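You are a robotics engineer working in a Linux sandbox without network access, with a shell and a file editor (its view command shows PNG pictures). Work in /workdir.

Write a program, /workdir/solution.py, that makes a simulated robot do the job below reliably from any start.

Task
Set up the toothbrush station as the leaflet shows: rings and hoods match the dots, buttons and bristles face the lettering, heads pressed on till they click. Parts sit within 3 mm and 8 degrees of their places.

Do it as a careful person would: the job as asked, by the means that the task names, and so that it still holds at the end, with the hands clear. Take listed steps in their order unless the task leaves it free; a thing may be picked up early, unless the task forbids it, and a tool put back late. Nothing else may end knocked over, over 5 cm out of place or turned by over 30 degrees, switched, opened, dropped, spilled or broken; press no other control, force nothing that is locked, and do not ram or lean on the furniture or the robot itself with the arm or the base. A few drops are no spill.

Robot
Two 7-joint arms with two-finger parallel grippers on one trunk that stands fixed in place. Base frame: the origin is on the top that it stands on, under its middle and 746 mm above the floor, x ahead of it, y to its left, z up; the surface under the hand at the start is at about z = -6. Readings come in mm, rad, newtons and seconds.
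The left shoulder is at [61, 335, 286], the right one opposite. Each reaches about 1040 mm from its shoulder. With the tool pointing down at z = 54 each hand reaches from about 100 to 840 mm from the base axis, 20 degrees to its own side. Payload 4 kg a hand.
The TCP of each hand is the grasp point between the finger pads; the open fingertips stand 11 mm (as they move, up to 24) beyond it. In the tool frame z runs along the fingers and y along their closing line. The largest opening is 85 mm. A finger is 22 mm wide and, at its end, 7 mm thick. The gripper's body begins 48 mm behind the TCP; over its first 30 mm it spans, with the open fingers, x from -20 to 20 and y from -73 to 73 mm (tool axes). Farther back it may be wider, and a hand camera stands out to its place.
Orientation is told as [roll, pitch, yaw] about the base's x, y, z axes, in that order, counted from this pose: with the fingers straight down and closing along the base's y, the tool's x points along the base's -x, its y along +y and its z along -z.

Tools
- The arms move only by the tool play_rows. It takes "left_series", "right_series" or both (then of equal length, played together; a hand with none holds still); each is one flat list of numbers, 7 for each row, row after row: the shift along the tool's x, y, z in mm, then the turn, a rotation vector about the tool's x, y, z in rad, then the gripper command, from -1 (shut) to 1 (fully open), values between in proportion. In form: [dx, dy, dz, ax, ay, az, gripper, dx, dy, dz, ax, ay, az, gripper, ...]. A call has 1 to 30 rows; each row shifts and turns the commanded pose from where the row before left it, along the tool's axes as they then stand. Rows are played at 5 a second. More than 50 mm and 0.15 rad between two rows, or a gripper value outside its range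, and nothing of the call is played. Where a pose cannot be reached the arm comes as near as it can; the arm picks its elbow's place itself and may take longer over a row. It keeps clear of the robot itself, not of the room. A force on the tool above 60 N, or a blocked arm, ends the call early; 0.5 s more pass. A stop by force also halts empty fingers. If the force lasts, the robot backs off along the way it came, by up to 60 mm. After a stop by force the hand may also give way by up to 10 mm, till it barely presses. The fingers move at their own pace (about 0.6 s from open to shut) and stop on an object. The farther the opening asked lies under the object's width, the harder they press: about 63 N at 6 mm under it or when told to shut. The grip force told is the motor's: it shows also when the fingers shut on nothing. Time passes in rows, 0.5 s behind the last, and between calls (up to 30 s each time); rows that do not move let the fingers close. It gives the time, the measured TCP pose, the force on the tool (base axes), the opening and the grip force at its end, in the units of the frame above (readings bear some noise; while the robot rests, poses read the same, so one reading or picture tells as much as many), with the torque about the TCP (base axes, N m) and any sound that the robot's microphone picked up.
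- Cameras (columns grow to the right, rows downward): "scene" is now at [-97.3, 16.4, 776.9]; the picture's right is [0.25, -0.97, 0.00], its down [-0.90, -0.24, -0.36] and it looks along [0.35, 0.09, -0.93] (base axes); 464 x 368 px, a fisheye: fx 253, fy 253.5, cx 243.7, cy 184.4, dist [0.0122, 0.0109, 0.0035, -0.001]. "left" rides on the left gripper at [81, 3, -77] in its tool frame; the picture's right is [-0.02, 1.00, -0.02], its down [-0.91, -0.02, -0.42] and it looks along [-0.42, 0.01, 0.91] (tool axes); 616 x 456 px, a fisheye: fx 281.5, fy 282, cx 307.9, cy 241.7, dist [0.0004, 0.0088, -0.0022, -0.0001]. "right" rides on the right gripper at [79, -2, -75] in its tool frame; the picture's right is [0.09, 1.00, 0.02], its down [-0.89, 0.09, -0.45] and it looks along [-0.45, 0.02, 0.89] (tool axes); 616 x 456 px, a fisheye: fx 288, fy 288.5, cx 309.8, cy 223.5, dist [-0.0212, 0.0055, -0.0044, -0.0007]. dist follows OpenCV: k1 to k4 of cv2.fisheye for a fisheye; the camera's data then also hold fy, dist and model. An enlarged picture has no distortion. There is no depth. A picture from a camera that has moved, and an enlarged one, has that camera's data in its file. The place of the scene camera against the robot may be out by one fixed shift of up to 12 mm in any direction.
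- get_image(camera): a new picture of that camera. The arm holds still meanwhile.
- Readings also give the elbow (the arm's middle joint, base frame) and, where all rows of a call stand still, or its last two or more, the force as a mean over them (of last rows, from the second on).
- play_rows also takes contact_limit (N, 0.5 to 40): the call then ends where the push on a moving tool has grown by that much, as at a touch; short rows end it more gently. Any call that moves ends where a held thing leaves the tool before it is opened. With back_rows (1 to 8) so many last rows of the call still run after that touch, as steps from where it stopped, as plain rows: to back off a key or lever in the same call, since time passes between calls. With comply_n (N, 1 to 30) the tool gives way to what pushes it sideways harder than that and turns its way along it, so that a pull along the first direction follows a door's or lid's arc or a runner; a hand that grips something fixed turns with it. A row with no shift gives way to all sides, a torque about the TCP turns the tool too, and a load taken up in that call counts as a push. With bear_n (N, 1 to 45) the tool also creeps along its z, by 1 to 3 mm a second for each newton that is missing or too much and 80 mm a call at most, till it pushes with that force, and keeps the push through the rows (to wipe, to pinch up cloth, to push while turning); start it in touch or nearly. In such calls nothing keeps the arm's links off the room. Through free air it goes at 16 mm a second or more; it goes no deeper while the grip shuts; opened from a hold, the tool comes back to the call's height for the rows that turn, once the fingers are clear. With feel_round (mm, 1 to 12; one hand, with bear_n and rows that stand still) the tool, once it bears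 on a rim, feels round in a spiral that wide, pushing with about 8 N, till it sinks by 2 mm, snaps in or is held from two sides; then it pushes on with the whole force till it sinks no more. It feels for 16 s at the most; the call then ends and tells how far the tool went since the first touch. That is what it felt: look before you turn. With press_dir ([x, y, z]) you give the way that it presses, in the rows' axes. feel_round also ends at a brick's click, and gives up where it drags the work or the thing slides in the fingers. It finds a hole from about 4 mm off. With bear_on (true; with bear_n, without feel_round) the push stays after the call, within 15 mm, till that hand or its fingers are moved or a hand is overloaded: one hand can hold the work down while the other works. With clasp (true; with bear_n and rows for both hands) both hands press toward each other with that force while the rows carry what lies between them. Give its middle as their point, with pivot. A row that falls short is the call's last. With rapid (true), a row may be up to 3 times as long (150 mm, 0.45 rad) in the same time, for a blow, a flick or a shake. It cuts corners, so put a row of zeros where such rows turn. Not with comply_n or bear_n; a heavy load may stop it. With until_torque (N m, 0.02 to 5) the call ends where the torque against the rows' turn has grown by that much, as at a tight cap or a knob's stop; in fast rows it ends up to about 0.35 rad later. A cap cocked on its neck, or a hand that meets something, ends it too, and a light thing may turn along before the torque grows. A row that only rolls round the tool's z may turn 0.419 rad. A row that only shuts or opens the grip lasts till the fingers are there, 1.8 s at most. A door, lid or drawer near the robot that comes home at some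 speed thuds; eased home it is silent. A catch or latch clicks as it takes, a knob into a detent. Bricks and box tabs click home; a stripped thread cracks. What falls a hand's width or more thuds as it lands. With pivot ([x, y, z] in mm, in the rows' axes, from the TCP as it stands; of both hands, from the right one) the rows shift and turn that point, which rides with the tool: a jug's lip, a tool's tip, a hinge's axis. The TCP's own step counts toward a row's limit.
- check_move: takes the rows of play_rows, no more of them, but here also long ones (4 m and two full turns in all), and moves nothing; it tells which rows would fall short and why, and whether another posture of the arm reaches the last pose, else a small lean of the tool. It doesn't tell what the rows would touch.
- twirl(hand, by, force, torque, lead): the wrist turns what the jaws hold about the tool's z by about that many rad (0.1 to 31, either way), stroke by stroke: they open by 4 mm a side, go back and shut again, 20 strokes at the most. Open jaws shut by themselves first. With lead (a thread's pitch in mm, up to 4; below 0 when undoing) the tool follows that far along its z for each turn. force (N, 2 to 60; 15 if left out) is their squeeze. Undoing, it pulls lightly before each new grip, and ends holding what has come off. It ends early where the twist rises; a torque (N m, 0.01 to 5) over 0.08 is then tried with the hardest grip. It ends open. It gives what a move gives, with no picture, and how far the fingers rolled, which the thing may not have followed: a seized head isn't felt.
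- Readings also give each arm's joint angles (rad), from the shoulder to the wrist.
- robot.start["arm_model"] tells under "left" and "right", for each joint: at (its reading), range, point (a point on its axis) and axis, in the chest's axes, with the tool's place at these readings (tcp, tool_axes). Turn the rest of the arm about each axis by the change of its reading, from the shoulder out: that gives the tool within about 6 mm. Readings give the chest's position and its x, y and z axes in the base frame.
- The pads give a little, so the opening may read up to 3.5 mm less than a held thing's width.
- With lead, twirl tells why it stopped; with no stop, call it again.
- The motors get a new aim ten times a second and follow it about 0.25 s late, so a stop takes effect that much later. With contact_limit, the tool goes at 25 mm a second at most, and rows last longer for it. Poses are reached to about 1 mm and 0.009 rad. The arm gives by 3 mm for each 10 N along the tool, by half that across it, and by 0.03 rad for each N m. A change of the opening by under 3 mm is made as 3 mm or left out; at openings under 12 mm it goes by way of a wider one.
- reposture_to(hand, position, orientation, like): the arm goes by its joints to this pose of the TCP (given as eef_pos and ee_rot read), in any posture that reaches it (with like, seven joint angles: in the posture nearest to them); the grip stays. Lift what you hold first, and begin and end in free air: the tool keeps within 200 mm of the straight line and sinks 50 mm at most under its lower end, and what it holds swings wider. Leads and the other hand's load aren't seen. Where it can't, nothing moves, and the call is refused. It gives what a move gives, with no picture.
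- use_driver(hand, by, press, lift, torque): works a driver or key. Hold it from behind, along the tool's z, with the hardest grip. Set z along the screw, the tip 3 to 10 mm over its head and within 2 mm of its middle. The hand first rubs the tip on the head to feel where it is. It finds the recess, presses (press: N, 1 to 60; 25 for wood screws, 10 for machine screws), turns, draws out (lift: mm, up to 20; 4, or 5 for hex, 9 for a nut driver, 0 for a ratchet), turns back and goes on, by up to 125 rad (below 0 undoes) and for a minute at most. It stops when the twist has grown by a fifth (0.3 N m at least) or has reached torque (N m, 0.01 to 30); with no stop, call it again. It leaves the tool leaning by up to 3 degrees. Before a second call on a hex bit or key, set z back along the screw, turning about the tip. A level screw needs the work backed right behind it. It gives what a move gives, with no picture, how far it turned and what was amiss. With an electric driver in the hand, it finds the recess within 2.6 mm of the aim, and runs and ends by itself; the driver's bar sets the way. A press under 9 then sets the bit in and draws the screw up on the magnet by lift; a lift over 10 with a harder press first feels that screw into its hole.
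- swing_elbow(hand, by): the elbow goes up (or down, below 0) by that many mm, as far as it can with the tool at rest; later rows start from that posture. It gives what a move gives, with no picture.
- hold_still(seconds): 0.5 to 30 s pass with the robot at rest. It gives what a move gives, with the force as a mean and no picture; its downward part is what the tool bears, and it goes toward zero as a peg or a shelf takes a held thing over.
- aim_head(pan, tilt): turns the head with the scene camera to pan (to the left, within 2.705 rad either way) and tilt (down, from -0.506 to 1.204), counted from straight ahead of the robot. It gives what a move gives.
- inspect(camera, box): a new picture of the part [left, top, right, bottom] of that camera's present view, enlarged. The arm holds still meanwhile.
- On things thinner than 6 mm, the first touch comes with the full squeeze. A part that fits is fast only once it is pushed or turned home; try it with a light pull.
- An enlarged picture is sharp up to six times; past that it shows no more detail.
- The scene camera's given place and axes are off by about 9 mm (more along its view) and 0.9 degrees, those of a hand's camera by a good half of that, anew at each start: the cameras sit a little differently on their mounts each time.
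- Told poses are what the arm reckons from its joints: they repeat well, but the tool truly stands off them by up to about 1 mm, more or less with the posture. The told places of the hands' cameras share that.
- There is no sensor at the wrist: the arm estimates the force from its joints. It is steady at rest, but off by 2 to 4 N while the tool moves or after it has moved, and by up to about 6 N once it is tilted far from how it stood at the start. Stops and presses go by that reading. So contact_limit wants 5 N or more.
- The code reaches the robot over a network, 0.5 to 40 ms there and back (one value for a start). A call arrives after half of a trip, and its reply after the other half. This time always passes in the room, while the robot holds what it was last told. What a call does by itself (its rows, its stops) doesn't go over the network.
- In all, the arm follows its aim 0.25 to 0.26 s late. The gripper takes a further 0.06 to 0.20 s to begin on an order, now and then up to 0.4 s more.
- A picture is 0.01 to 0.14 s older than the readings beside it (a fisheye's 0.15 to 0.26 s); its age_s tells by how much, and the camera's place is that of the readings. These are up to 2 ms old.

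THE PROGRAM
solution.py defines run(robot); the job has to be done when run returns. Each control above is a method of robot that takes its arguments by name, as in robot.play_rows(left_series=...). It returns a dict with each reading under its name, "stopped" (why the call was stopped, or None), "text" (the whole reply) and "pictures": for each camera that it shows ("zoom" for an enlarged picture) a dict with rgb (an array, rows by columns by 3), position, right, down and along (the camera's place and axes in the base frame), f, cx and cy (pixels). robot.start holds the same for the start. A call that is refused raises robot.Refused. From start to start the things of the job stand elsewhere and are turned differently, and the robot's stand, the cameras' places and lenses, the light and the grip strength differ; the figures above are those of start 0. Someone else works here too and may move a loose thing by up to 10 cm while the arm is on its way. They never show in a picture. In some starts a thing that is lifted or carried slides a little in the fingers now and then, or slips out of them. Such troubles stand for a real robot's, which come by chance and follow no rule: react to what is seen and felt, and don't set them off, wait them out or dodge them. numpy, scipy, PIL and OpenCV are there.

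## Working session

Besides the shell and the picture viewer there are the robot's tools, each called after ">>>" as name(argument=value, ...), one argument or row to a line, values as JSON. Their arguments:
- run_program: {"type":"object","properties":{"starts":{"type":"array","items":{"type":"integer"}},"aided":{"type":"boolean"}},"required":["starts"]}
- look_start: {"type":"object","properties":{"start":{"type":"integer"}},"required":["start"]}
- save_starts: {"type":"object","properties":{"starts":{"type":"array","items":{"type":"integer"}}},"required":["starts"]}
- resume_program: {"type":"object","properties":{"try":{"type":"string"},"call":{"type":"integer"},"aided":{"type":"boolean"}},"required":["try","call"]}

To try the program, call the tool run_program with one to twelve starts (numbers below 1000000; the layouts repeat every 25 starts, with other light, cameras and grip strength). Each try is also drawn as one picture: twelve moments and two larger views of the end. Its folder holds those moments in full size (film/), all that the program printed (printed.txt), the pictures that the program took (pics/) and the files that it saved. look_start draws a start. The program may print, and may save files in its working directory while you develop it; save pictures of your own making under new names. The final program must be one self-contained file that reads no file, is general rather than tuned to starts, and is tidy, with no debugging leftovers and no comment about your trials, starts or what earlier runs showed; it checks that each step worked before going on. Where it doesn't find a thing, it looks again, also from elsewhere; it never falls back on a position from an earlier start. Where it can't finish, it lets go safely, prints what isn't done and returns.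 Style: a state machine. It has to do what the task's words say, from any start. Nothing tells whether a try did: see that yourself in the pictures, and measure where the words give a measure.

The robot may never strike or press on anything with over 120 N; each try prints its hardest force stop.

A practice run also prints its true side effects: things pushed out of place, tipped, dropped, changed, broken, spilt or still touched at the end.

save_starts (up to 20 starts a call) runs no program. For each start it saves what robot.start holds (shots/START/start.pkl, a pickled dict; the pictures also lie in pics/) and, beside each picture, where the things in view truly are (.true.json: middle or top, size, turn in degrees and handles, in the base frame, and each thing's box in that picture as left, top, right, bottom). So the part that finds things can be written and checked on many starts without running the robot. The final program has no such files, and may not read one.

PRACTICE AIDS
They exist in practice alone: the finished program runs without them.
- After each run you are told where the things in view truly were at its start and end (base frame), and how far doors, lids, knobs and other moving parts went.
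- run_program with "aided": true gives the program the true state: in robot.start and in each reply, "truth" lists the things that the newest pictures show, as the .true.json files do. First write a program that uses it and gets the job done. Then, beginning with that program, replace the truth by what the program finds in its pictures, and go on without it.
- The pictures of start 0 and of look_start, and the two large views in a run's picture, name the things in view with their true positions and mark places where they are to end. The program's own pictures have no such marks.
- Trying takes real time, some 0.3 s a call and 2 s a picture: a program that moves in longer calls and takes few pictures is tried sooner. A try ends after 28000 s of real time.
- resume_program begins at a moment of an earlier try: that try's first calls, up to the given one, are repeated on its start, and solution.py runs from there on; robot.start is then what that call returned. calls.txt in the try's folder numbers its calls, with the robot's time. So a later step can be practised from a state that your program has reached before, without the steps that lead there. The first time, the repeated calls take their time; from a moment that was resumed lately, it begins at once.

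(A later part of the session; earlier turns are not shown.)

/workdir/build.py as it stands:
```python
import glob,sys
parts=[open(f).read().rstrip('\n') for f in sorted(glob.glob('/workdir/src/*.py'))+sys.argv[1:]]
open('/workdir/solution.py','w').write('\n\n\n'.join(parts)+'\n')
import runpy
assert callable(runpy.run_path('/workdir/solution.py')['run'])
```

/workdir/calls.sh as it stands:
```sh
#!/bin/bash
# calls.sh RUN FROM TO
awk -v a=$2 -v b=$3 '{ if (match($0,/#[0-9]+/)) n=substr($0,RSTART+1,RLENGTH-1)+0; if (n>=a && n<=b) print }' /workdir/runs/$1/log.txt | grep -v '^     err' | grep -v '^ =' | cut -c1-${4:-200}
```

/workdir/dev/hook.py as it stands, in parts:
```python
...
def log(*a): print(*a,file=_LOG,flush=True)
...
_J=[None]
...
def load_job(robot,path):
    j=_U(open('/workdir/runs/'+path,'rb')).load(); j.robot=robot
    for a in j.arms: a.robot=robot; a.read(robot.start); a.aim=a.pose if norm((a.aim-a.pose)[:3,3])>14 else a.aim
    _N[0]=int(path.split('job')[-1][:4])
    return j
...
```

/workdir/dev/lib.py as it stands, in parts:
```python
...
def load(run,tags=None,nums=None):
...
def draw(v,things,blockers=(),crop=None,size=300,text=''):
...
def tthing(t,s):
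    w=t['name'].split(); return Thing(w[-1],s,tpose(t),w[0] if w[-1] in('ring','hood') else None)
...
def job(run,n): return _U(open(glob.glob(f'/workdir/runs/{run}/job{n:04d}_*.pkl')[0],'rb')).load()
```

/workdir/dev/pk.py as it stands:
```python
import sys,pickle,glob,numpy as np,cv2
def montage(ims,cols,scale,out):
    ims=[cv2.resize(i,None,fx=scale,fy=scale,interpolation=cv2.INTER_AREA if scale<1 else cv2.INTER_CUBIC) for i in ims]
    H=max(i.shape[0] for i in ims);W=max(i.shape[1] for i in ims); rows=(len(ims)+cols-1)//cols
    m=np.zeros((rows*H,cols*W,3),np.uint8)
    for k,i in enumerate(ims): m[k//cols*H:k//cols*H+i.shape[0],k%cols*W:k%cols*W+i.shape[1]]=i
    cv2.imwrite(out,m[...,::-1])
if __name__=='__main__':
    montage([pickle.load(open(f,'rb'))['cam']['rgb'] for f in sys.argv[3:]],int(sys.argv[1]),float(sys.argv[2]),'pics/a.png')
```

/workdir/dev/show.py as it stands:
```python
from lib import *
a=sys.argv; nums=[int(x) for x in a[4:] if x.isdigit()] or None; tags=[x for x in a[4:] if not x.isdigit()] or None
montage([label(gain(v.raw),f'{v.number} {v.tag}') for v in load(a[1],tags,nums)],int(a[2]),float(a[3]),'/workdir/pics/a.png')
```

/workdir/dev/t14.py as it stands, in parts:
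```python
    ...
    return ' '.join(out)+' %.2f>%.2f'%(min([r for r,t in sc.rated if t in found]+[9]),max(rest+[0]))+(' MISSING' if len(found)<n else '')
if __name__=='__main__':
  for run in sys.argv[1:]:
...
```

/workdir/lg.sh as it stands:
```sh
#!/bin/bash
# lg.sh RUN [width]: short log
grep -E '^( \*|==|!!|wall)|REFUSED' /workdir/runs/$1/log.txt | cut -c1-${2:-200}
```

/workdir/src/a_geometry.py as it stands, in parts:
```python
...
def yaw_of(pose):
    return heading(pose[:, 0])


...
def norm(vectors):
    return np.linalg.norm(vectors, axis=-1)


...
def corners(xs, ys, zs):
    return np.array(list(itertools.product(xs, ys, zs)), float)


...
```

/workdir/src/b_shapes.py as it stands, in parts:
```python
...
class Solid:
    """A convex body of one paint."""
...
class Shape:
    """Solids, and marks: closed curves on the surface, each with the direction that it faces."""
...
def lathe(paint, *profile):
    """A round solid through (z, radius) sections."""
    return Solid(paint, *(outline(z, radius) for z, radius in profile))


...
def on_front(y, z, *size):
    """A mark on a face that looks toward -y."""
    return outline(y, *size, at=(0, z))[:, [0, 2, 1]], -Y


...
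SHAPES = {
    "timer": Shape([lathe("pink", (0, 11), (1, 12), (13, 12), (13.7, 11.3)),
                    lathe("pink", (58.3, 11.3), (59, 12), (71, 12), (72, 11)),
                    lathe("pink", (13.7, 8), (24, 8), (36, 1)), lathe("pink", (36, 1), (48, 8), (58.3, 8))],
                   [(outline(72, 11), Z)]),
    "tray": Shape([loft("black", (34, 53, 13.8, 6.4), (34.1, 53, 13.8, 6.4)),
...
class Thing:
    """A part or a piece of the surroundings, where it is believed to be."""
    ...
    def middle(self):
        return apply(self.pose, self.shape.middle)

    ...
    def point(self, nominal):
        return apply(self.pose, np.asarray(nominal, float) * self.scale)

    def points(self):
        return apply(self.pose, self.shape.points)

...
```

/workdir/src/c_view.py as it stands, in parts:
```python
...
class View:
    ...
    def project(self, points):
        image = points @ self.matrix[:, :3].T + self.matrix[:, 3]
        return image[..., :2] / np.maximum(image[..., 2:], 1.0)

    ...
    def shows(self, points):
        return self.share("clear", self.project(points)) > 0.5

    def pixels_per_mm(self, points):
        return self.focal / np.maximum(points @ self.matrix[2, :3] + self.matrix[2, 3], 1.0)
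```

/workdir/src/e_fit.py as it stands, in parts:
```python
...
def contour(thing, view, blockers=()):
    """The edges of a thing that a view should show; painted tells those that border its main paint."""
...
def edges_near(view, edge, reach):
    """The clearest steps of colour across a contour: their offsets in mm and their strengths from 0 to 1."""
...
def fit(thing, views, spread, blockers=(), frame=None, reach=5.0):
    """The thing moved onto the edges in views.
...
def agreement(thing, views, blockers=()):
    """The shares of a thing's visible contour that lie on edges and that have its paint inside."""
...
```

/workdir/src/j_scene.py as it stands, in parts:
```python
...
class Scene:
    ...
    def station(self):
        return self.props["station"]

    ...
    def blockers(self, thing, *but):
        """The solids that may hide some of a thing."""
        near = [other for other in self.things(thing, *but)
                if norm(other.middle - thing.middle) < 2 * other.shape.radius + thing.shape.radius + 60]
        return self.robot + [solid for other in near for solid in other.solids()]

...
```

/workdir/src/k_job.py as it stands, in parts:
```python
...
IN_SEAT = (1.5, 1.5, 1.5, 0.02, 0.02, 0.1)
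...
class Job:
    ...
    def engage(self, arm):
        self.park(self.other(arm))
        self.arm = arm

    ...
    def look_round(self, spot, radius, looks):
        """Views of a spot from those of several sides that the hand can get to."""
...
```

View /workdir/pics/a.png

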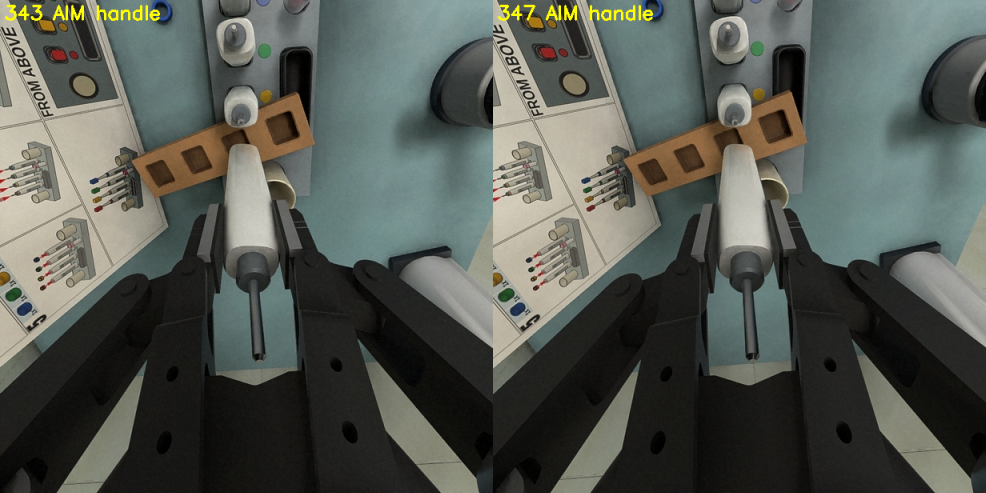

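```bash
cd /workdir && ./calls.sh 025_start27 272 302 130; python dev/show.py 025_start27 4 0.46 $(seq 272 302)
```

```text
   look #272 APPROACH handle
 * track handle True [-0.15 -0.32  0.  ] 0.0° [0.89 0.9 ]  TRUTH-err [-0.4 -0.5  0.1] 5.5° tilt 0
>> GRASP #272
   #273 460.6 play 1  l [294.4, 235.3, 182.4] [0.0, 0.0, 2.452] F [-2.1, -0.6, 0.2] Tz -0.09 o 42.0 0.0 q [0.4, 0.1, 0.0, 2.3, -0.
   #274 464.1 play 15 {'contact_limit': 8} l [294.1, 235.2, 110.1] [0.0, 0.0, 2.452] F [-1.7, -1.3, -0.7] Tz -0.16 o 42.0 0.0 q [0
   #275 465.7 play 1  l [294.2, 235.4, 110.2] [0.0, 0.0, 2.452] F [-0.2, -1.0, 0.0] Tz 0.02 o 28.4 34.3 q [0.4, 0.2, 0.0, 2.4, -0.
>> LIFT #275
   #276 467.1 play 4  l [295.5, 235.0, 110.0] [-0.002, 0.005, 2.452] F [-2.3, 2.6, 26.6] Tz 0.07 o 28.4 34.3 q [0.4, 0.2, 0.0, 2.4
   #277 473.6 play 30  l [290.7, 235.8, 105.2] [-0.007, 0.075, 2.751] F [1.4, 0.4, 16.4] Tz -0.22 o 28.8 34.7 q [0.5, 0.2, 0.1, 2.
   #278 477.7 play 18  l [294.7, 234.9, 103.9] [0.002, 0.003, 2.933] F [-0.9, 0.9, 10.1] Tz -0.19 o 28.4 34.5 q [0.5, 0.3, 0.1, 2.
   #279 478.6 play 2  l [294.3, 235.8, 110.2] [-0.002, 0.002, 2.934] F [-2.4, 0.0, -0.9] Tz -0.24 o 28.4 35.2 q [0.5, 0.2, 0.1, 2.
   #280 479.8 play 3  l [293.6, 235.4, 122.9] [-0.002, 0.0, 2.934] F [-1.0, -2.1, -2.6] Tz 0.0 o 28.4 34.8 q [0.5, 0.2, 0.1, 2.4, 
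   look #281 LIFT handle
   #282 481.0 play 3 {'contact_limit': 8} l [294.1, 235.2, 111.0] [-0.002, 0.0, 2.934] F [-1.3, 0.1, -1.1] Tz -0.32 o 28.4 34.9 q 
>> LIFT #282
   #283 487.6 play 30  l [287.5, 236.7, 117.3] [0.0, 0.063, 2.891] F [-0.9, -0.2, -2.5] Tz 0.05 o 28.4 34.9 q [0.5, 0.2, 0.1, 2.5,
   #284 494.1 play 30  l [293.6, 235.0, 123.3] [0.002, -0.004, 2.845] F [-1.7, -0.7, -2.1] Tz -0.3 o 28.4 34.5 q [0.5, 0.2, 0.1, 2
   #285 500.6 play 30  l [300.3, 234.1, 129.4] [0.012, -0.058, 2.822] F [-2.9, -1.7, -2.2] Tz -0.24 o 28.4 34.9 q [0.4, 0.2, 0.1, 
   #286 502.3 play 6  l [293.2, 235.6, 130.4] [0.0, 0.0, 2.934] F [-2.8, 1.5, -1.4] Tz -0.12 o 28.4 33.7 q [0.5, 0.2, 0.1, 2.4, -0
   #287 503.3 play 2  l [293.3, 235.3, 134.6] [0.0, 0.002, 2.932] F [-1.0, 0.8, -3.4] Tz -0.15 o 28.4 34.9 q [0.5, 0.2, 0.1, 2.4, 
   look #288 LIFT handle
   #289 504.9 play 5 {'contact_limit': 8} l [294.1, 235.9, 111.0] [0.002, 0.002, 2.932] F [-1.3, 0.0, -1.8] Tz -0.1 o 28.4 34.5 q 
>> LIFT #289
   #290 511.4 play 30  l [287.6, 236.1, 116.3] [0.0, 0.059, 2.887] F [-2.2, -0.7, -1.1] Tz -0.19 o 28.4 34.2 q [0.5, 0.2, 0.1, 2.5
   #291 518.0 play 30  l [293.4, 235.2, 123.0] [0.005, 0.001, 2.845] F [-1.9, 0.9, -3.1] Tz -0.05 o 28.4 34.3 q [0.5, 0.2, 0.1, 2.
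   #292 524.5 play 30  l [299.9, 233.8, 128.8] [0.007, -0.056, 2.819] F [-1.8, -1.4, -2.1] Tz -0.12 o 28.4 34.3 q [0.5, 0.2, 0.1, 
   #293 526.2 play 6  l [294.3, 235.1, 130.1] [0.003, 0.006, 2.927] F [-2.4, -0.5, -3.2] Tz -0.07 o 28.4 35.0 q [0.5, 0.2, 0.1, 2.
   #294 527.1 play 2  l [294.2, 235.4, 134.3] [0.003, 0.006, 2.927] F [-2.0, -0.4, -4.5] Tz -0.29 o 28.4 34.6 q [0.5, 0.2, 0.1, 2.
   look #295 LIFT handle
   #296 528.4 play 3  l [294.1, 235.4, 144.8] [0.003, 0.006, 2.927] F [-1.5, 0.9, -4.2] Tz -0.19 o 28.4 35.3 q [0.5, 0.1, 0.1, 2.3
   look #297 LIFT handle
>> CARRY #297
   #298 530.1 play 4  l [293.1, 235.4, 330.4] [0.003, 0.006, 2.927] F [-1.3, -1.3, -1.6] Tz -0.14 o 28.4 34.9 q [0.6, -0.1, 0.2, 1
   #299 536.9 repo 0  l [309.3, -20.6, 329.9] [0.0, 0.0, -1.779] F [-2.0, 0.2, -3.7] Tz -0.29 o 28.4 34.4 q [1.0, 0.3, 0.0, 1.4, -
   #300 538.0 play 3  l [309.5, -19.8, 293.8] [0.0, 0.0, -1.779] F [-0.5, 0.2, -2.7] Tz -0.33 o 28.4 34.6 q [1.0, 0.3, 0.0, 1.5, 0
>> AIM #300
   #301 539.9 play 7  l [309.6, -19.9, 202.1] [0.0, 0.0, -1.779] F [-1.8, 1.0, -1.2] Tz -0.12 o 28.4 35.6 q [1.0, 0.4, 0.0, 1.7, -
   look #302 AIM handle
 * aim handle foot [ 0.94  0.16 -0.36] rot [-0.14  1.81  0.  ] [0.67 0.49]  TRUTH-err [-0.1 -1.6 -5.7] 10.1° tilt 0 goal [-0.43  0
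>> INSERT #302
```

View /workdir/pics/a.png

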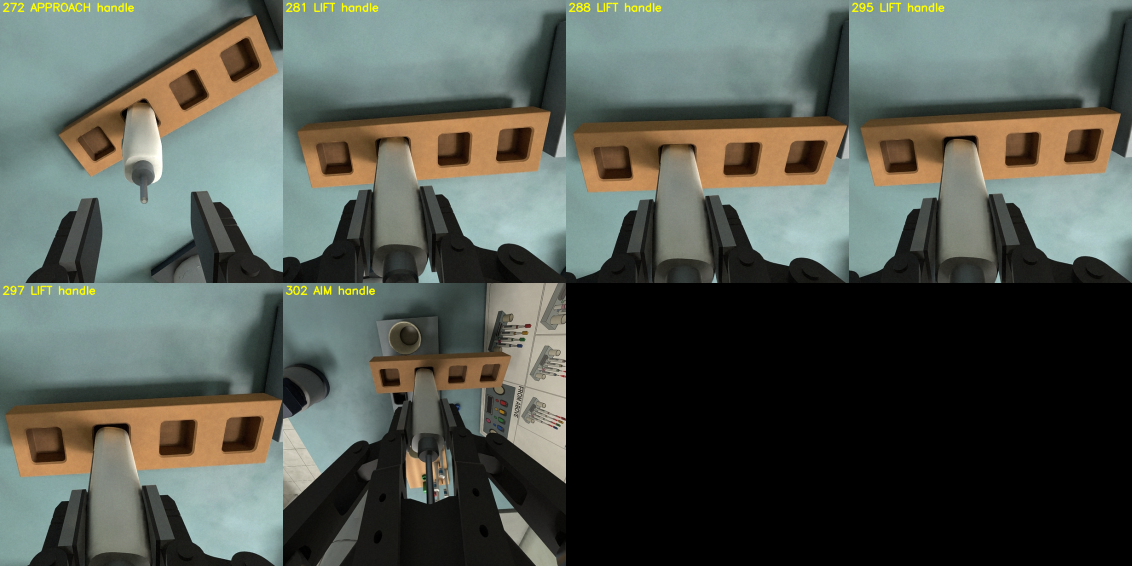

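```bash
cd /workdir && grep -n 'look #.*INSPECT handle' runs/025_start25/log.txt | head -4; cat > dev/b3.py <<'EOF'
from lib import *
run='025_start25'
V=load(run,['INSPECT handle'])[:2]; j=job(run,V[-1].number); S=j.scene; print(S.station.scale)
ims=[]
for t in V[-1].truth:
    if 'handle' in t['name'] and t['centre'][1]<100:
        th=tthing(t,S.station.scale); p=min(S.parts,key=lambda p:norm(p.middle-th.middle)); B=S.blockers(p); print(t)
        f=fit(th,V,(1.5,1.5,1.5,0.002,0.002,0),B); g=f
        for k in range(3):
            g=fit(g,V,IN_SEAT,B); print(np.degrees(yaw_of(g.pose)),np.array(agreement(g,V,B)),np.array(agreement(f,V,B)))
        ims+=[draw(v,[f],B,crop=f.point(corners((-13,13),(-14,14),(30,135))),size=390) for v in V]
montage(ims,3,1,'/workdir/pics/a.png')
EOF
python dev/b3.py
```

```text
Traceback (most recent call last):
  File "/workdir/dev/b3.py", line 3, in <module>
    V=load(run,['INSPECT handle'])[:2]; j=job(run,V[-1].number); S=j.scene; print(S.station.scale)
                                                  ~^^^^
IndexError: list index out of range
```

View /workdir/pics/a.png

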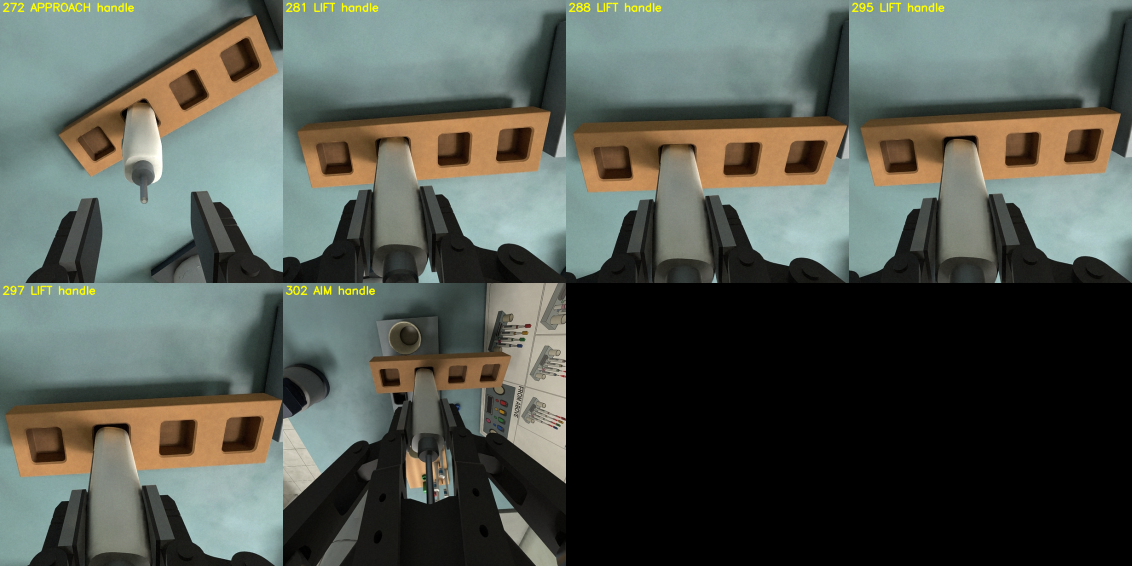

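```bash
cd /workdir && grep  'look #.*INSPECT' runs/025_start25/log.txt | tr '\n' ' '; sed -i "s/V=load(run,\['INSPECT handle'\])\[:2\]/V=load(run,['INSPECT'],range(500,520))/" dev/b3.py; python dev/b3.py
```

```text
   look #136 INSPECT    look #142 INSPECT    look #145 INSPECT    look #198 INSPECT    look #201 INSPECT    look #516 INSPECT    look #519 INSPECT    look #563 INSPECT    look #566 INSPECT    look #611 INSPECT    look #614 INSPECT    look #633 INSPECT    look #636 INSPECT    look #692 INSPECT    look #695 INSPECT    look #777 INSPECT head    look #780 INSPECT head    look #820 INSPECT    look #825 INSPECT 1.0298219012501024
{'name': 'toothbrush handle', 'centre': [323.0, -37.0, 90.0], 'size': [27.0, 30.0, 166.0], 'yaw': -82.0, 'tilt': 0, 'foot_top_z': [7.0, 173.0]}
-80.44601526336996 [0.8  0.93] [0.79 0.94]
-80.42276886881683 [0.8  0.93] [0.79 0.94]
-80.39348751904795 [0.8  0.93] [0.79 0.94]
{'name': 'toothbrush handle', 'centre': [325.0, 15.0, 90.0], 'size': [27.0, 30.0, 166.0], 'yaw': -101.0, 'tilt': 0, 'foot_top_z': [7.0, 173.0]}
-102.29978018270384 [0.8  0.95] [0.79 0.94]
-102.41186347965717 [0.8  0.94] [0.79 0.94]
-102.43715424476477 [0.8  0.94] [0.79 0.94]
{'name': 'toothbrush handle', 'centre': [319.0, -88.0, 90.0], 'size': [27.0, 30.0, 166.0], 'yaw': -93.0, 'tilt': 0, 'foot_top_z': [7.0, 173.0]}
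-89.48976778804976 [0.79 0.83] [0.77 0.95]
-89.09796888390102 [0.8  0.83] [0.77 0.95]
-89.12520546434939 [0.8  0.83] [0.77 0.95]
```

View /workdir/pics/a.png

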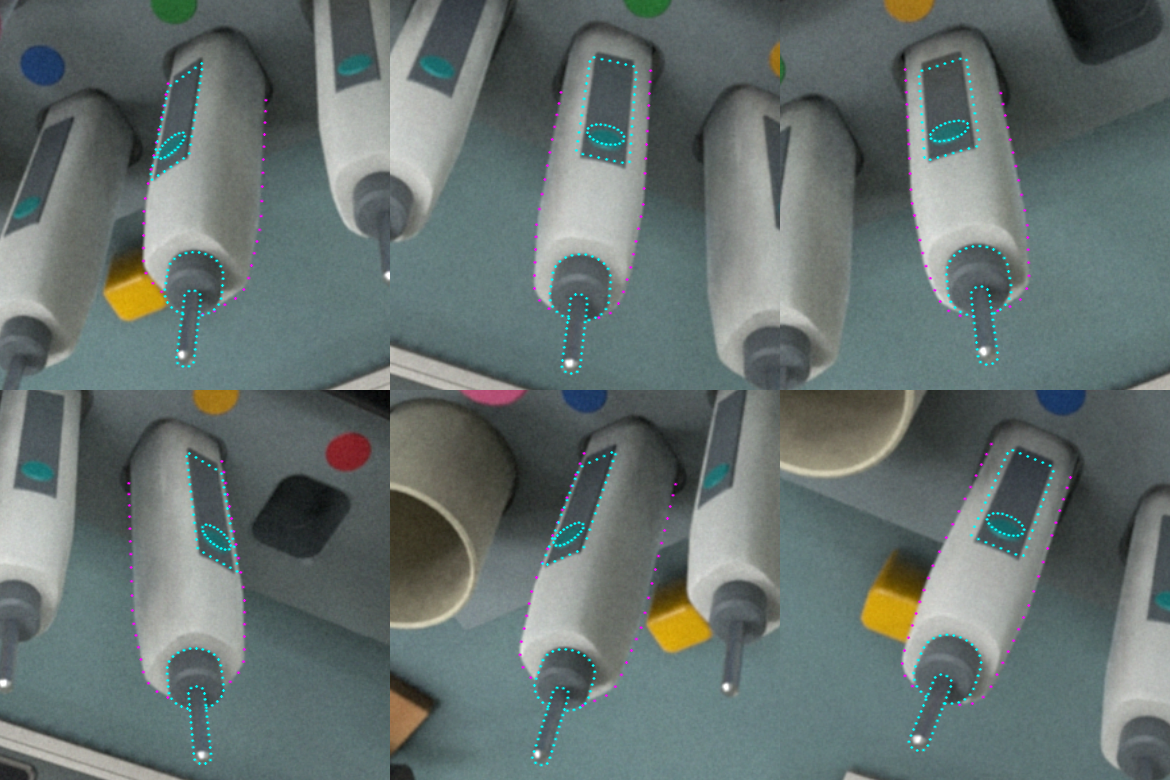

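```bash
cd /workdir && cat > dev/b4.py <<'EOF'
from lib import *
ims=[]
for run in ('025_start31','025_start26','025_start29'):
    s=job(run,int(sorted(glob.glob(f'/workdir/runs/{run}/job*'))[0].split('job')[-1][:4])).scene.station.scale
    V=load(run,['APPROACH handle','VERIFY handle']); V=[v for v in V if v.focal>450]
    for v in V[:2]:
        T=[tthing(t,s) for t in v.truth if 'handle' in t['name']]; th=min(T,key=lambda t:norm(v.project(t.middle)-v.size/2))
        ims.append(draw(v,[],crop=th.point(corners((-10,10),(-10,10),(80,140))),size=390,text=run[-2:]+' %d'%v.number))
montage(ims,3,1,'/workdir/pics/a.png')
EOF
python dev/b4.py
```

```text
(no output)
```

View /workdir/pics/a.png

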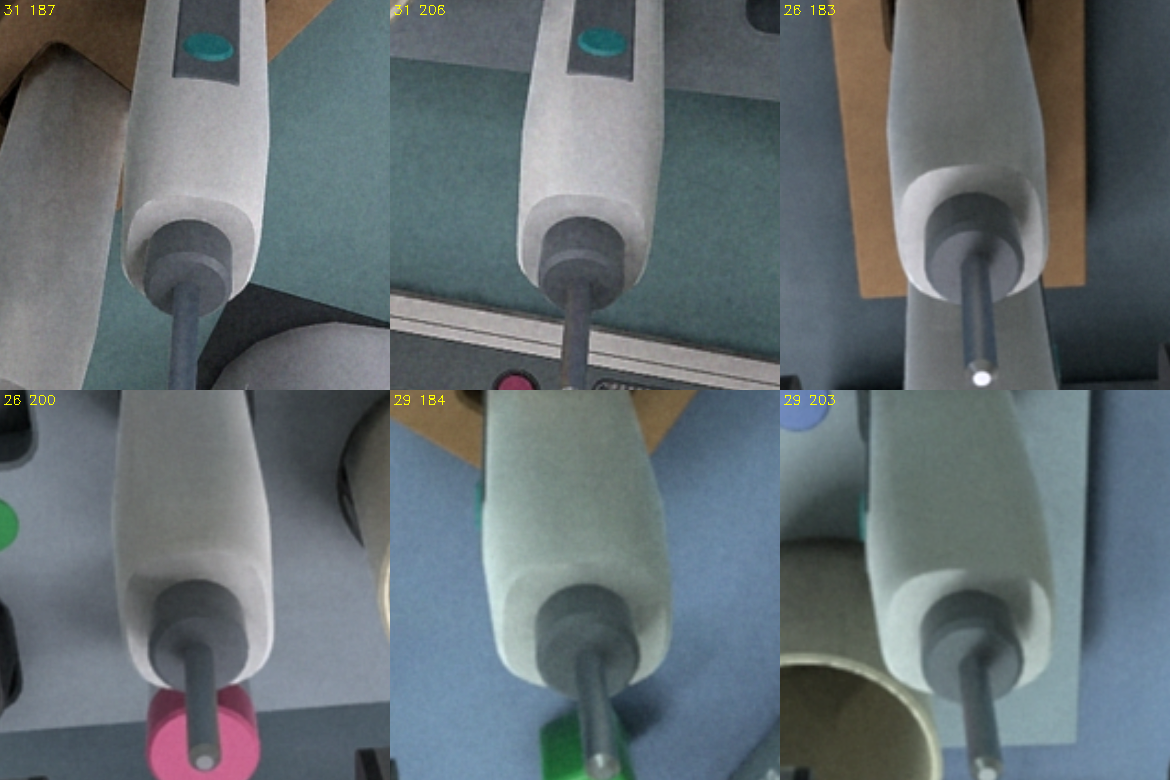

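```bash
cd /workdir && cat > dev/b5.py <<'EOF'
from lib import *
def squircle(z,a,b,n):
    t=np.arange(40)*np.pi/20; c,s=np.cos(t),np.sin(t); r=(abs(c)**n+abs(s)**n)**(-1/n)
    return np.stack([a*r*c,b*r*s,np.full(40,z)],1)
P=dict(n=3.6,a00=11.5,b00=13,z0=2.5,a0=13,b0=14.5,z1=101,a1=13,b1=14.5,z2=128,a2=10.9,b2=12.3,rc=7,zc=135.7,zc2=137,rc2=5.7,rs=2,py=-14.9,pz=68,pa=7.5,pb=28,by=-15.8,bz=85,br=5.3)
def make(P):
    g=type('P',(),P)
    return Shape([Solid('white',*(squircle(z,a,b,g.n) for z,a,b in((0,g.a00,g.b00),(g.z0,g.a0,g.b0),(g.z1,g.a1,g.b1),(g.z2,g.a2,g.b2)))),
       lathe('collar',(g.z2,g.rc),(g.zc,g.rc),(g.zc2,g.rc2)),lathe('steel',(137,g.rs),(160,g.rs),(161,1))],
       [on_front(g.py,g.pz,g.pa,g.pb,0.2),on_front(g.by,g.bz,g.br),(squircle(g.z2,g.a2,g.b2,g.n),Z)])
def cases(runs,tags=('APPROACH handle','VERIFY handle','INSPECT','AIM handle')):
    C=[]
    for run in runs:
        J=sorted(int(f.split('job')[-1][:4]) for f in glob.glob(f'/workdir/runs/{run}/job*'))
        for v in load(run,tags,range(150,420)):
            T=[t for t in v.truth if 'handle' in t['name'] and t['tilt']<=('AIM' in v.tag)]
            if not T or any('ring' in t['name'] and t['centre'][2]>100 for t in v.truth): continue
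            S=job(run,max(n for n in J if n<=v.number)).scene; s=S.station.scale
            th=min((tthing(t,s) for t in T),key=lambda t:norm(v.project(t.middle)-v.size/2))
            if v.pixels_per_mm(th.middle)<2.3 or v.shows(th.points()).mean()<0.5: continue
            p=min(S.parts,key=lambda p:norm(p.middle-th.middle))
            v.layers={}; v.raw=None
            C.append([v,th,S.blockers(p) if norm(p.middle-th.middle)<30 else [],run])
    return C
if __name__=='__main__':
    C=cases(['025_start31','025_start26','025_start29','025_start25','025_start30'])[::2]; print(len(C))
    def score(P):
        SHAPES['handle']=make(P); tot=[]
        for v,th,B,_ in C:
            e=contour(Thing('handle',th.scale,th.pose),v,B)
            o,s=edges_near(v,e,1.5); tot.append((np.minimum(1.5*s,1)*np.exp(-0.5*(o/0.35)**2)).max(1).mean())
        return np.mean(tot)
    for rnd in range(5):
        SHAPES['handle']=make(P)
        for c in C: c[1]=fit(Thing('handle',c[1].scale,c[1].pose),[c[0]],(1.5,1.5,0.4,0.004,0.004,0),c[2],reach=3)
        b=score(P); print(rnd,b,flush=True)
        for k in P:
            d={'n':0.3,'z1':3,'z0':0.7,'pz':0.4,'pb':0.4,'bz':0.4}.get(k,0.2)*(1 if rnd<3 else 0.5)
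            for sg in(1,-1):
                ok=False
                while True:
                    Q=dict(P); Q[k]+=sg*d; q=score(Q)
                    if q>b+1e-4: P,b,ok=Q,q,True
                    else: break
                if ok: break
        print(b,{k:round(v,2) for k,v in P.items()},flush=True)
EOF
timeout 570 python dev/b5.py
```

```text
32
0 0.6157418629348698
0.7138845442014075 {'n': 2.7, 'a00': 11.7, 'b00': 13, 'z0': -1.0, 'a0': 14.0, 'b0': 14.9, 'z1': 104, 'a1': 13.4, 'b1': 14.5, 'z2': 128, 'a2': 10.3, 'b2': 12.3, 'rc': 7, 'zc': 135.7, 'zc2': 137, 'rc2': 5.7, 'rs': 2, 'py': -16.9, 'pz': 68, 'pa': 7.5, 'pb': 27.6, 'by': -14.6, 'bz': 85, 'br': 4.1}
1 0.756190456328912
0.7689386587836129 {'n': 2.7, 'a00': 11.7, 'b00': 13, 'z0': 0.4, 'a0': 13.6, 'b0': 15.1, 'z1': 104, 'a1': 13.4, 'b1': 14.5, 'z2': 128, 'a2': 10.3, 'b2': 12.3, 'rc': 7, 'zc': 135.7, 'zc2': 137.4, 'rc2': 5.5, 'rs': 2, 'py': -17.3, 'pz': 68, 'pa': 7.7, 'pb': 27.2, 'by': -14.0, 'bz': 85, 'br': 4.1}
2 0.7758964081496454
0.7761427691576526 {'n': 2.7, 'a00': 11.7, 'b00': 13, 'z0': 0.4, 'a0': 13.6, 'b0': 15.1, 'z1': 104, 'a1': 13.4, 'b1': 14.5, 'z2': 128, 'a2': 10.3, 'b2': 12.3, 'rc': 7, 'zc': 135.7, 'zc2': 137.4, 'rc2': 5.5, 'rs': 2, 'py': -17.3, 'pz': 68, 'pa': 7.5, 'pb': 27.2, 'by': -14.0, 'bz': 85, 'br': 4.1}
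3 0.777778108767988
0.7818149486859487 {'n': 2.7, 'a00': 11.7, 'b00': 13, 'z0': 0.4, 'a0': 13.6, 'b0': 15.1, 'z1': 104, 'a1': 13.4, 'b1': 14.5, 'z2': 128, 'a2': 10.3, 'b2': 12.3, 'rc': 6.9, 'zc': 135.8, 'zc2': 137.5, 'rc2': 5.5, 'rs': 2, 'py': -17.3, 'pz': 68, 'pa': 7.6, 'pb': 26.6, 'by': -14.0, 'bz': 85, 'br': 4.1}
4 0.7830273453853589
0.7851349566957517 {'n': 2.7, 'a00': 11.7, 'b00': 13, 'z0': 0.4, 'a0': 13.4, 'b0': 15.1, 'z1': 104, 'a1': 13.4, 'b1': 14.5, 'z2': 128, 'a2': 10.3, 'b2': 12.3, 'rc': 6.9, 'zc': 136.0, 'zc2': 137.4, 'rc2': 5.5, 'rs': 2, 'py': -17.4, 'pz': 68, 'pa': 7.6, 'pb': 26.2, 'by': -14.0, 'bz': 85, 'br': 4.1}
```

```bash
cd /workdir && ls runs/025_start31/job034* && cat > dev/e10.py <<'EOF'
def run(robot):
    j=load_job(robot,'025_start31/job0344_APPROACH.pkl'); S=j.scene; _J[0]=j
    def go(arm,tag,th,r,looks):
        for a in j.arms: a.tag=tag
        j.engage(arm)
        for l in looks:
            try: j.look_round(th.middle,r,[l])
            except Exception as e: log('!!',str(e)[:100])
    H=sorted([p for p in S.parts if p.kind=='handle'],key=lambda p:p.middle[1])
    go(j.arms[0],'handle',H[3],85,[(d,a,t) for d,t in((260,0.85),(240,0.35),(230,-0.2)) for a in(-2.9,2.9,2.3,1.6,0.9,-2.2)])
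    go(j.arms[0],'rack',S.props['rack'],125,[(d,a,t) for d,t in((200,0.3),(190,-0.42)) for a in(2.6,1.2,-0.4)])
    hs=sorted([p for p in S.parts if p.kind=='head'],key=lambda p:p.middle[1])
    go(j.arms[1],'head',hs[0],45,[(d,a,t) for d,t in((230,0.75),(200,0.35),(190,-0.2)) for a in(-2.6,2.9,2.2,1.5,0.8,0.1)])
EOF
python build.py dev/e10.py dev/hook.py; rm -f log.txt; ./lg.sh 025_start29 170 | grep -vE 'track .* True|inspect .* OK' | awk '/handle/{f=1} f' | cut -c1-150 | grep -v 'insert -> AIM' | head -100
```

```text
runs/025_start31/job0344_APPROACH.pkl
runs/025_start31/job0344_CHOOSE.pkl
== #177 handle  right cost 1.7 tilt 0.00 0.00 w 27.7 42 grasp [  0.     0.   112.89] (124.1 63.2 0.6 | -46.2° lean 0.0°) cpu 1.4
 * aim handle foot [-1.33  0.29  0.29] rot [-0.14 -0.08  0.  ] [0.85 0.75]  TRUTH-err [ 0.8 -1.6 -1.7] 2.9° tilt 1 goal [ 0.09  0.21 -0.12]
 * insert handle [ 0.45  0.26 -0.41] RELEASE clicks 0
== #203 handle  right cost 2.5 tilt 0.00 0.00 w 27.7 42 grasp [  0.     0.   112.89] (107.3 168.7 0.4 | 79.3° lean 0.0°) cpu 0.4
 * aim handle foot [-0.96  0.32  0.35] rot [-0.27 -0.18  0.  ] [0.88 0.79]  TRUTH-err [ 0.5 -0.  -0.8] 0.7° tilt 0 goal [0.33 0.7  0.  ]
 * insert handle [ 1.   -0.2   0.01] RELEASE clicks 0
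== #227 handle  right cost 2.8 tilt 0.00 0.00 w 27.7 42 grasp [  0.     0.   112.89] (115.7 115.9 0.5 | 110.4° lean 0.0°) cpu 0.2
 * aim handle foot [-1.76 -0.18  5.5 ] rot [0.16 0.48 0.  ] [0.89 0.83]  TRUTH-err [ 0.2  1.  -2.4] 1.5° tilt 0 goal [ 0.3   0.43 -0.03]
 * insert handle [ 0.4   0.39 -1.79] RELEASE clicks 0
== #251 handle  left cost 7.8 tilt 0.80 0.80 w 24.8 39 grasp [  0.    -9.28 109.15] (98.6 221.7 0.2 | 5.3° lean 0.0°) cpu 0.2
 * aim handle foot [ 1.57 -0.78 -1.2 ] rot [0.31 2.46 0.3 ] [0.75 0.76]  TRUTH-err [ 3.3 -0.4  0.1] 0.1° tilt 0 goal [ 0.6  -0.48 -0.29]
 * insert handle [-0.12 -0.04  0.89] RELEASE clicks 0
 * inspect handle BAD !! [0.87 0.14 1.05] -3.8° lean 1.0° [0.79 0.91]  TRUTH-err [ 0.9 -0.2  0.8] -3.2° tilt 0
== #280 handle  left cost 1.8 tilt 0.02 0.00 w 27.7 42 grasp [ -0.     0.   112.89] (325.2 44.3 7.1 | -83.2° lean 1.0°) cpu 0.1
 * insert handle [1.27 0.54 1.1 ] RELEASE clicks 0
== #302 blue ring  right cost 8.7 tilt 0.50 0.50 w 20.4 34 grasp [ 6.3  0.  26.8] (199.6 -364.6 -5.3 | 0.0° lean 0.0°) cpu 0.4
 * aim blue ring foot [-0.39  0.03  0.16] rot [-0.07 -0.06  0.06] [0.86 0.69]  TRUTH-err [ 0.7 -0.1 -1.2] -0.0° tilt 0 goal [ 0.73 -0.03  1.  ]
 * insert blue ring [ 0.17  0.66 -1.35] RELEASE clicks 0
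== #323 green ring  right cost 6.4 tilt 0.00 0.00 w 20.4 34 grasp [ 0.    0.   26.16] (604.5 -336.2 -5.3 | 0.0° lean 0.0°) cpu 0.6
 * aim green ring foot [-0.12  0.13  0.19] rot [-0.12 -0.4  -0.  ] [0.92 0.62]  TRUTH-err [ 0.7  0.3 -0.5] -0.0° tilt 0 goal [1.03 1.17 1.14]
 * insert green ring [-0.42  0.15 -1.26] RELEASE clicks 0
== #339 yellow ring  right cost 6.2 tilt 0.00 0.00 w 20.4 34 grasp [ 0.    0.   26.16] (550.9 -448.4 -5.4 | 0.0° lean 0.0°) cpu 0.5
 * aim yellow ring foot [-0.23 -0.01  0.06] rot [-0.05 -0.84 -0.  ] [0.92 0.3 ]  TRUTH-err [ 0.8 -0.5 -0.6] -0.0° tilt 0 goal [-0.16  0.39  1.01]
 * insert yellow ring [ 0.3   0.42 -1.12] RELEASE clicks 0
== #357 red ring  right cost 7.2 tilt 0.00 0.00 w 20.4 34 grasp [ 0.    0.   26.16] (338.9 -245.5 -5.4 | 0.0° lean 0.0°) cpu 0.6
!! approach -> CHOOSE #361 red ring []
== #361 red ring  right cost 6.1 tilt 0.00 0.00 w 20.4 34 grasp [ 0.01  0.   26.16] (334.4 -237.1 -5.1 | 0.0° lean 0.1°) cpu 0.7
!! grasp -> SEARCH #368 red ring ['red ring']
== #383 head DETOUR !! right cost 1.5 tilt 0.00 0.00 w 11.0 25 grasp [ 0.    0.   73.38] (390.8 -269.9 4.0 | -95.9° lean 0.0°) cpu 0.3
!! EXC aim #393 Halted ['stopped in row 4 (right hand): the held thing left the tool; the commanded pose is now the measured one']
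 * track head False [0. 0. 0.] 0.0° [0.25 0.23] 
!! verify -> SEARCH #397 head ['head']
== #419 head  right cost 1.9 tilt 0.00 0.00 w 11.0 25 grasp [ 0.    0.   73.38] (449.7 -408.0 4.0 | -85.1° lean 0.0°) cpu 0.2
 * aim head foot [ 0.01  0.06 -0.01] rot [-0.71  0.42  0.14] [0.89 0.74]  goal [0.44 0.93 1.16]
 * insert head [ 0.14 -0.17  4.61] PRESS clicks 0
 * press head [-0.56 -0.07 -0.99] RELEASE clicks 1
== #445 head  right cost 5.9 tilt 0.00 0.00 w 14.8 29 grasp [ 0.   -4.05 73.36] (413.7 -315.7 4.2 | -67.7° lean 0.0°) cpu 0.2
 * aim head foot [-0.65 -0.13  0.09] rot [ 0.45 -0.56  0.71] [0.81 0.92]  goal [0.51 0.76 1.22]
 * insert head [-0.63  0.76  5.16] PRESS clicks 0
 * press head [-0.13  0.26 -0.84] RELEASE clicks 1
 * track head False [0. 0. 0.] 0.0° [0.35 0.75] 
!! verify -> INSPECT #468 head []
 * inspect head BAD !! [ 3.44  3.21 21.62] 1.6° lean 1.0° [0.22 0.48] 
== #476 head  right cost 1.9 tilt 0.02 0.00 w 11.0 25 grasp [-0.    0.   73.38] (343.5 -46.8 158.6 | -77.8° lean 1.0°) cpu 0.2
!! approach -> SEARCH #479 head ['head']
!! missing {('head', None): 1}
!! search -> SURVEY #492 head []
!! missing {('head', None): 1}
== #551 head  right cost 2.0 tilt 0.00 0.00 w 11.0 25 grasp [ 0.    0.   73.38] (427.2 -345.5 4.0 | -75.3° lean 0.0°) cpu 0.1
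 * aim head foot [ 1.63 -0.14  0.15] rot [-0.49  0.61  0.22] [0.89 0.78]  goal [-0.06  0.52  1.25]
 * insert head [-0.44  0.16 -8.97] AIM clicks 0
 * aim head foot [-0.39  0.3  -0.04] rot [-0.09 -0.13  0.16] [0.86 0.89]  goal [-1.8  -0.2   1.29]
 * insert head [-0.9   0.47 -8.56] AIM clicks 0
 * aim head foot [0.01 0.12 0.04] rot [ 0.01 -0.04  0.15] [0.87 0.89]  goal [0.09 1.82 1.27]
 * insert head [-0.5   0.33 -9.88] AIM clicks 0
 * aim head foot [ 0.3  -0.26  0.08] rot [0.15 0.04 0.21] [0.87 0.89]  goal [-2.11  0.82  1.26]
 * insert head [-0.17  0.74 -9.45] AIM clicks 0
 * aim head foot [-0.25  0.09  0.  ] rot [-0.05 -0.    0.18] [0.87 0.9 ]  goal [2.94 1.92 1.25]
 * insert head [-0.96  1.07 -9.25] AIM clicks 0
 * aim head foot [ 0.05 -0.02 -0.03] rot [0.07 0.14 0.2 ] [0.86 0.9 ]  goal [-2.85  0.66  1.25]
 * insert head [-0.87  1.64 -8.82] CARRY clicks 0
 * aim head foot [-0.24 -0.08  0.15] rot [-0.   -0.48  0.16] [0.89 0.84]  goal [ 100.8  -130.78 -142.38]
 * insert head [ 0.24 -0.05 -0.33] RELEASE clicks 0
== #593 head  right cost 2.7 tilt 0.00 0.00 w 11.0 25 grasp [ 0.    0.   73.38] (442.2 -180.8 -5.5 | -119.0° lean 0.1°) cpu 0.2
 * aim head foot [-0.37 -0.14  0.03] rot [-0.   -0.32  0.15] [0.93 0.84]  goal [4.57 1.37 1.3 ]
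 * insert head [-0.21  0.46 -8.64] AIM clicks 0
 * aim head foot [ 0.32 -0.    0.03] rot [-0.22  0.08 -0.27] [0.92 0.72]  goal [1.54 0.79 1.26]
 * insert head [-0.24 -0.18 -8.83] AIM clicks 0
 * aim head foot [-0.33  0.1  -0.03] rot [-0.04 -0.21 -0.03] [0.92 0.72]  goal [1.51 0.72 1.28]
 * insert head [-0.86 -0.35 -8.62] AIM clicks 0
!! EXC aim #618 Halted ['heard: thud', 'stopped in row 4 (right hand): the held thing left the tool; the commanded pose is now the measured one']
 * track head False [0. 0. 0.] 0.0° [0.05 0.  ] 
!! verify -> INSPECT #622 head []
 * inspect head BAD !! [ 3.31  1.15 25.31] -6.3° lean 0.5° [0.23 0.32] 
!! inspect -> SEARCH #628 head ['head']
!! missing {('head', None): 2}
!! search -> SURVEY #642 head []
!! missing {('head', None): 2}
== #701 blue hood  right cost 1.7 tilt 0.00 0.00 w 18.4 32 grasp [ 0.    0.   29.42] (384.8 -507.3 -5.1 | 38.4° lean 0.0°) cpu 0.4
 * aim blue hood foot [-0.59  0.01  0.07] rot [ 0.01 -0.48 -0.07] [0.87 0.56]  TRUTH-err [ 0.4 -0.8 -0.4] -0.1° tilt 0 goal [-0.1   0.87  0.27]
 * insert blue hood [-0.07  0.2  -0.59] RELEASE clicks 0
wall 960.0733737945557 cpu 127.917062508
```

>>> resume_program(
  try="025_start31",
  call=344,
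  aided=true,
)

```text
start 31: the program ran to its end; ended at 689 s after 75 calls; force stops 0; side effects: none; picture: runs/026_start31/film.png
truly, at the start (base frame, mm): toothbrush handle middle [221.0, 325.0, 82.0], turned -79.0 degrees; red hood middle [126.0, -112.0, 14.0], turned 24.0 degrees; toothbrush handle middle [202.0, 275.0, 82.0], turned -103.0 degrees; yellow ring middle [370.0, -305.0, 4.0], turned 172.0 degrees; yellow hood middle [124.0, -232.0, 14.0], turned 63.0 degrees; toothbrush handle middle [182.0, 226.0, 82.0], turned -119.0 degrees; green ring middle [104.0, -60.0, 4.0], turned 80.0 degrees; green hood middle [236.0, -517.0, 14.0], turned -2.0 degrees; toothbrush handle middle [163.0, 176.0, 82.0], turned 12.0 degrees; blue ring middle [151.0, -278.0, 14.0], turned 43.0 degrees; blue hood middle [326.0, -388.0, 14.0], turned 70.0 degrees; rinsing beaker middle [387.0, 133.0, 37.0], turned -67.0 degrees; rinsing beaker middle [482.0, 333.0, 37.0], turned -174.0 degrees; floss tray middle [386.0, -81.0, 16.0], turned 95.0 degrees; sand timer middle [393.0, 218.0, 34.0], turned -68.0 degrees; brush head middle [265.0, -328.0, 47.0], turned -80.0 degrees
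truly, at the end (base frame, mm): toothbrush handle middle [317.0, -3.0, 88.0], turned -97.0 degrees; red ring middle [33.0, -238.0, 4.0], turned -111.0 degrees; red hood middle [126.0, -112.0, 14.0], turned 24.0 degrees; toothbrush handle middle [310.0, -49.0, 88.0], turned -99.0 degrees; yellow ring middle [370.0, -305.0, 4.0], turned 172.0 degrees; yellow hood middle [124.0, -232.0, 14.0], turned 63.0 degrees; toothbrush handle middle [301.0, -97.0, 88.0], turned -102.0 degrees; green ring middle [104.0, -60.0, 4.0], turned 80.0 degrees; green hood middle [236.0, -517.0, 14.0], turned -2.0 degrees; toothbrush handle middle [293.0, -144.0, 88.0], turned -102.0 degrees; blue ring middle [151.0, -278.0, 14.0], turned 43.0 degrees; blue hood middle [326.0, -388.0, 14.0], turned 70.0 degrees; rinsing beaker middle [258.0, -194.0, 48.0], turned -107.0 degrees; rinsing beaker middle [300.0, 58.0, 48.0], turned 131.0 degrees; floss tray middle [249.0, -35.0, 27.0], turned 81.0 degrees; sand timer middle [233.0, -130.0, 45.0], turned -123.0 degrees
```

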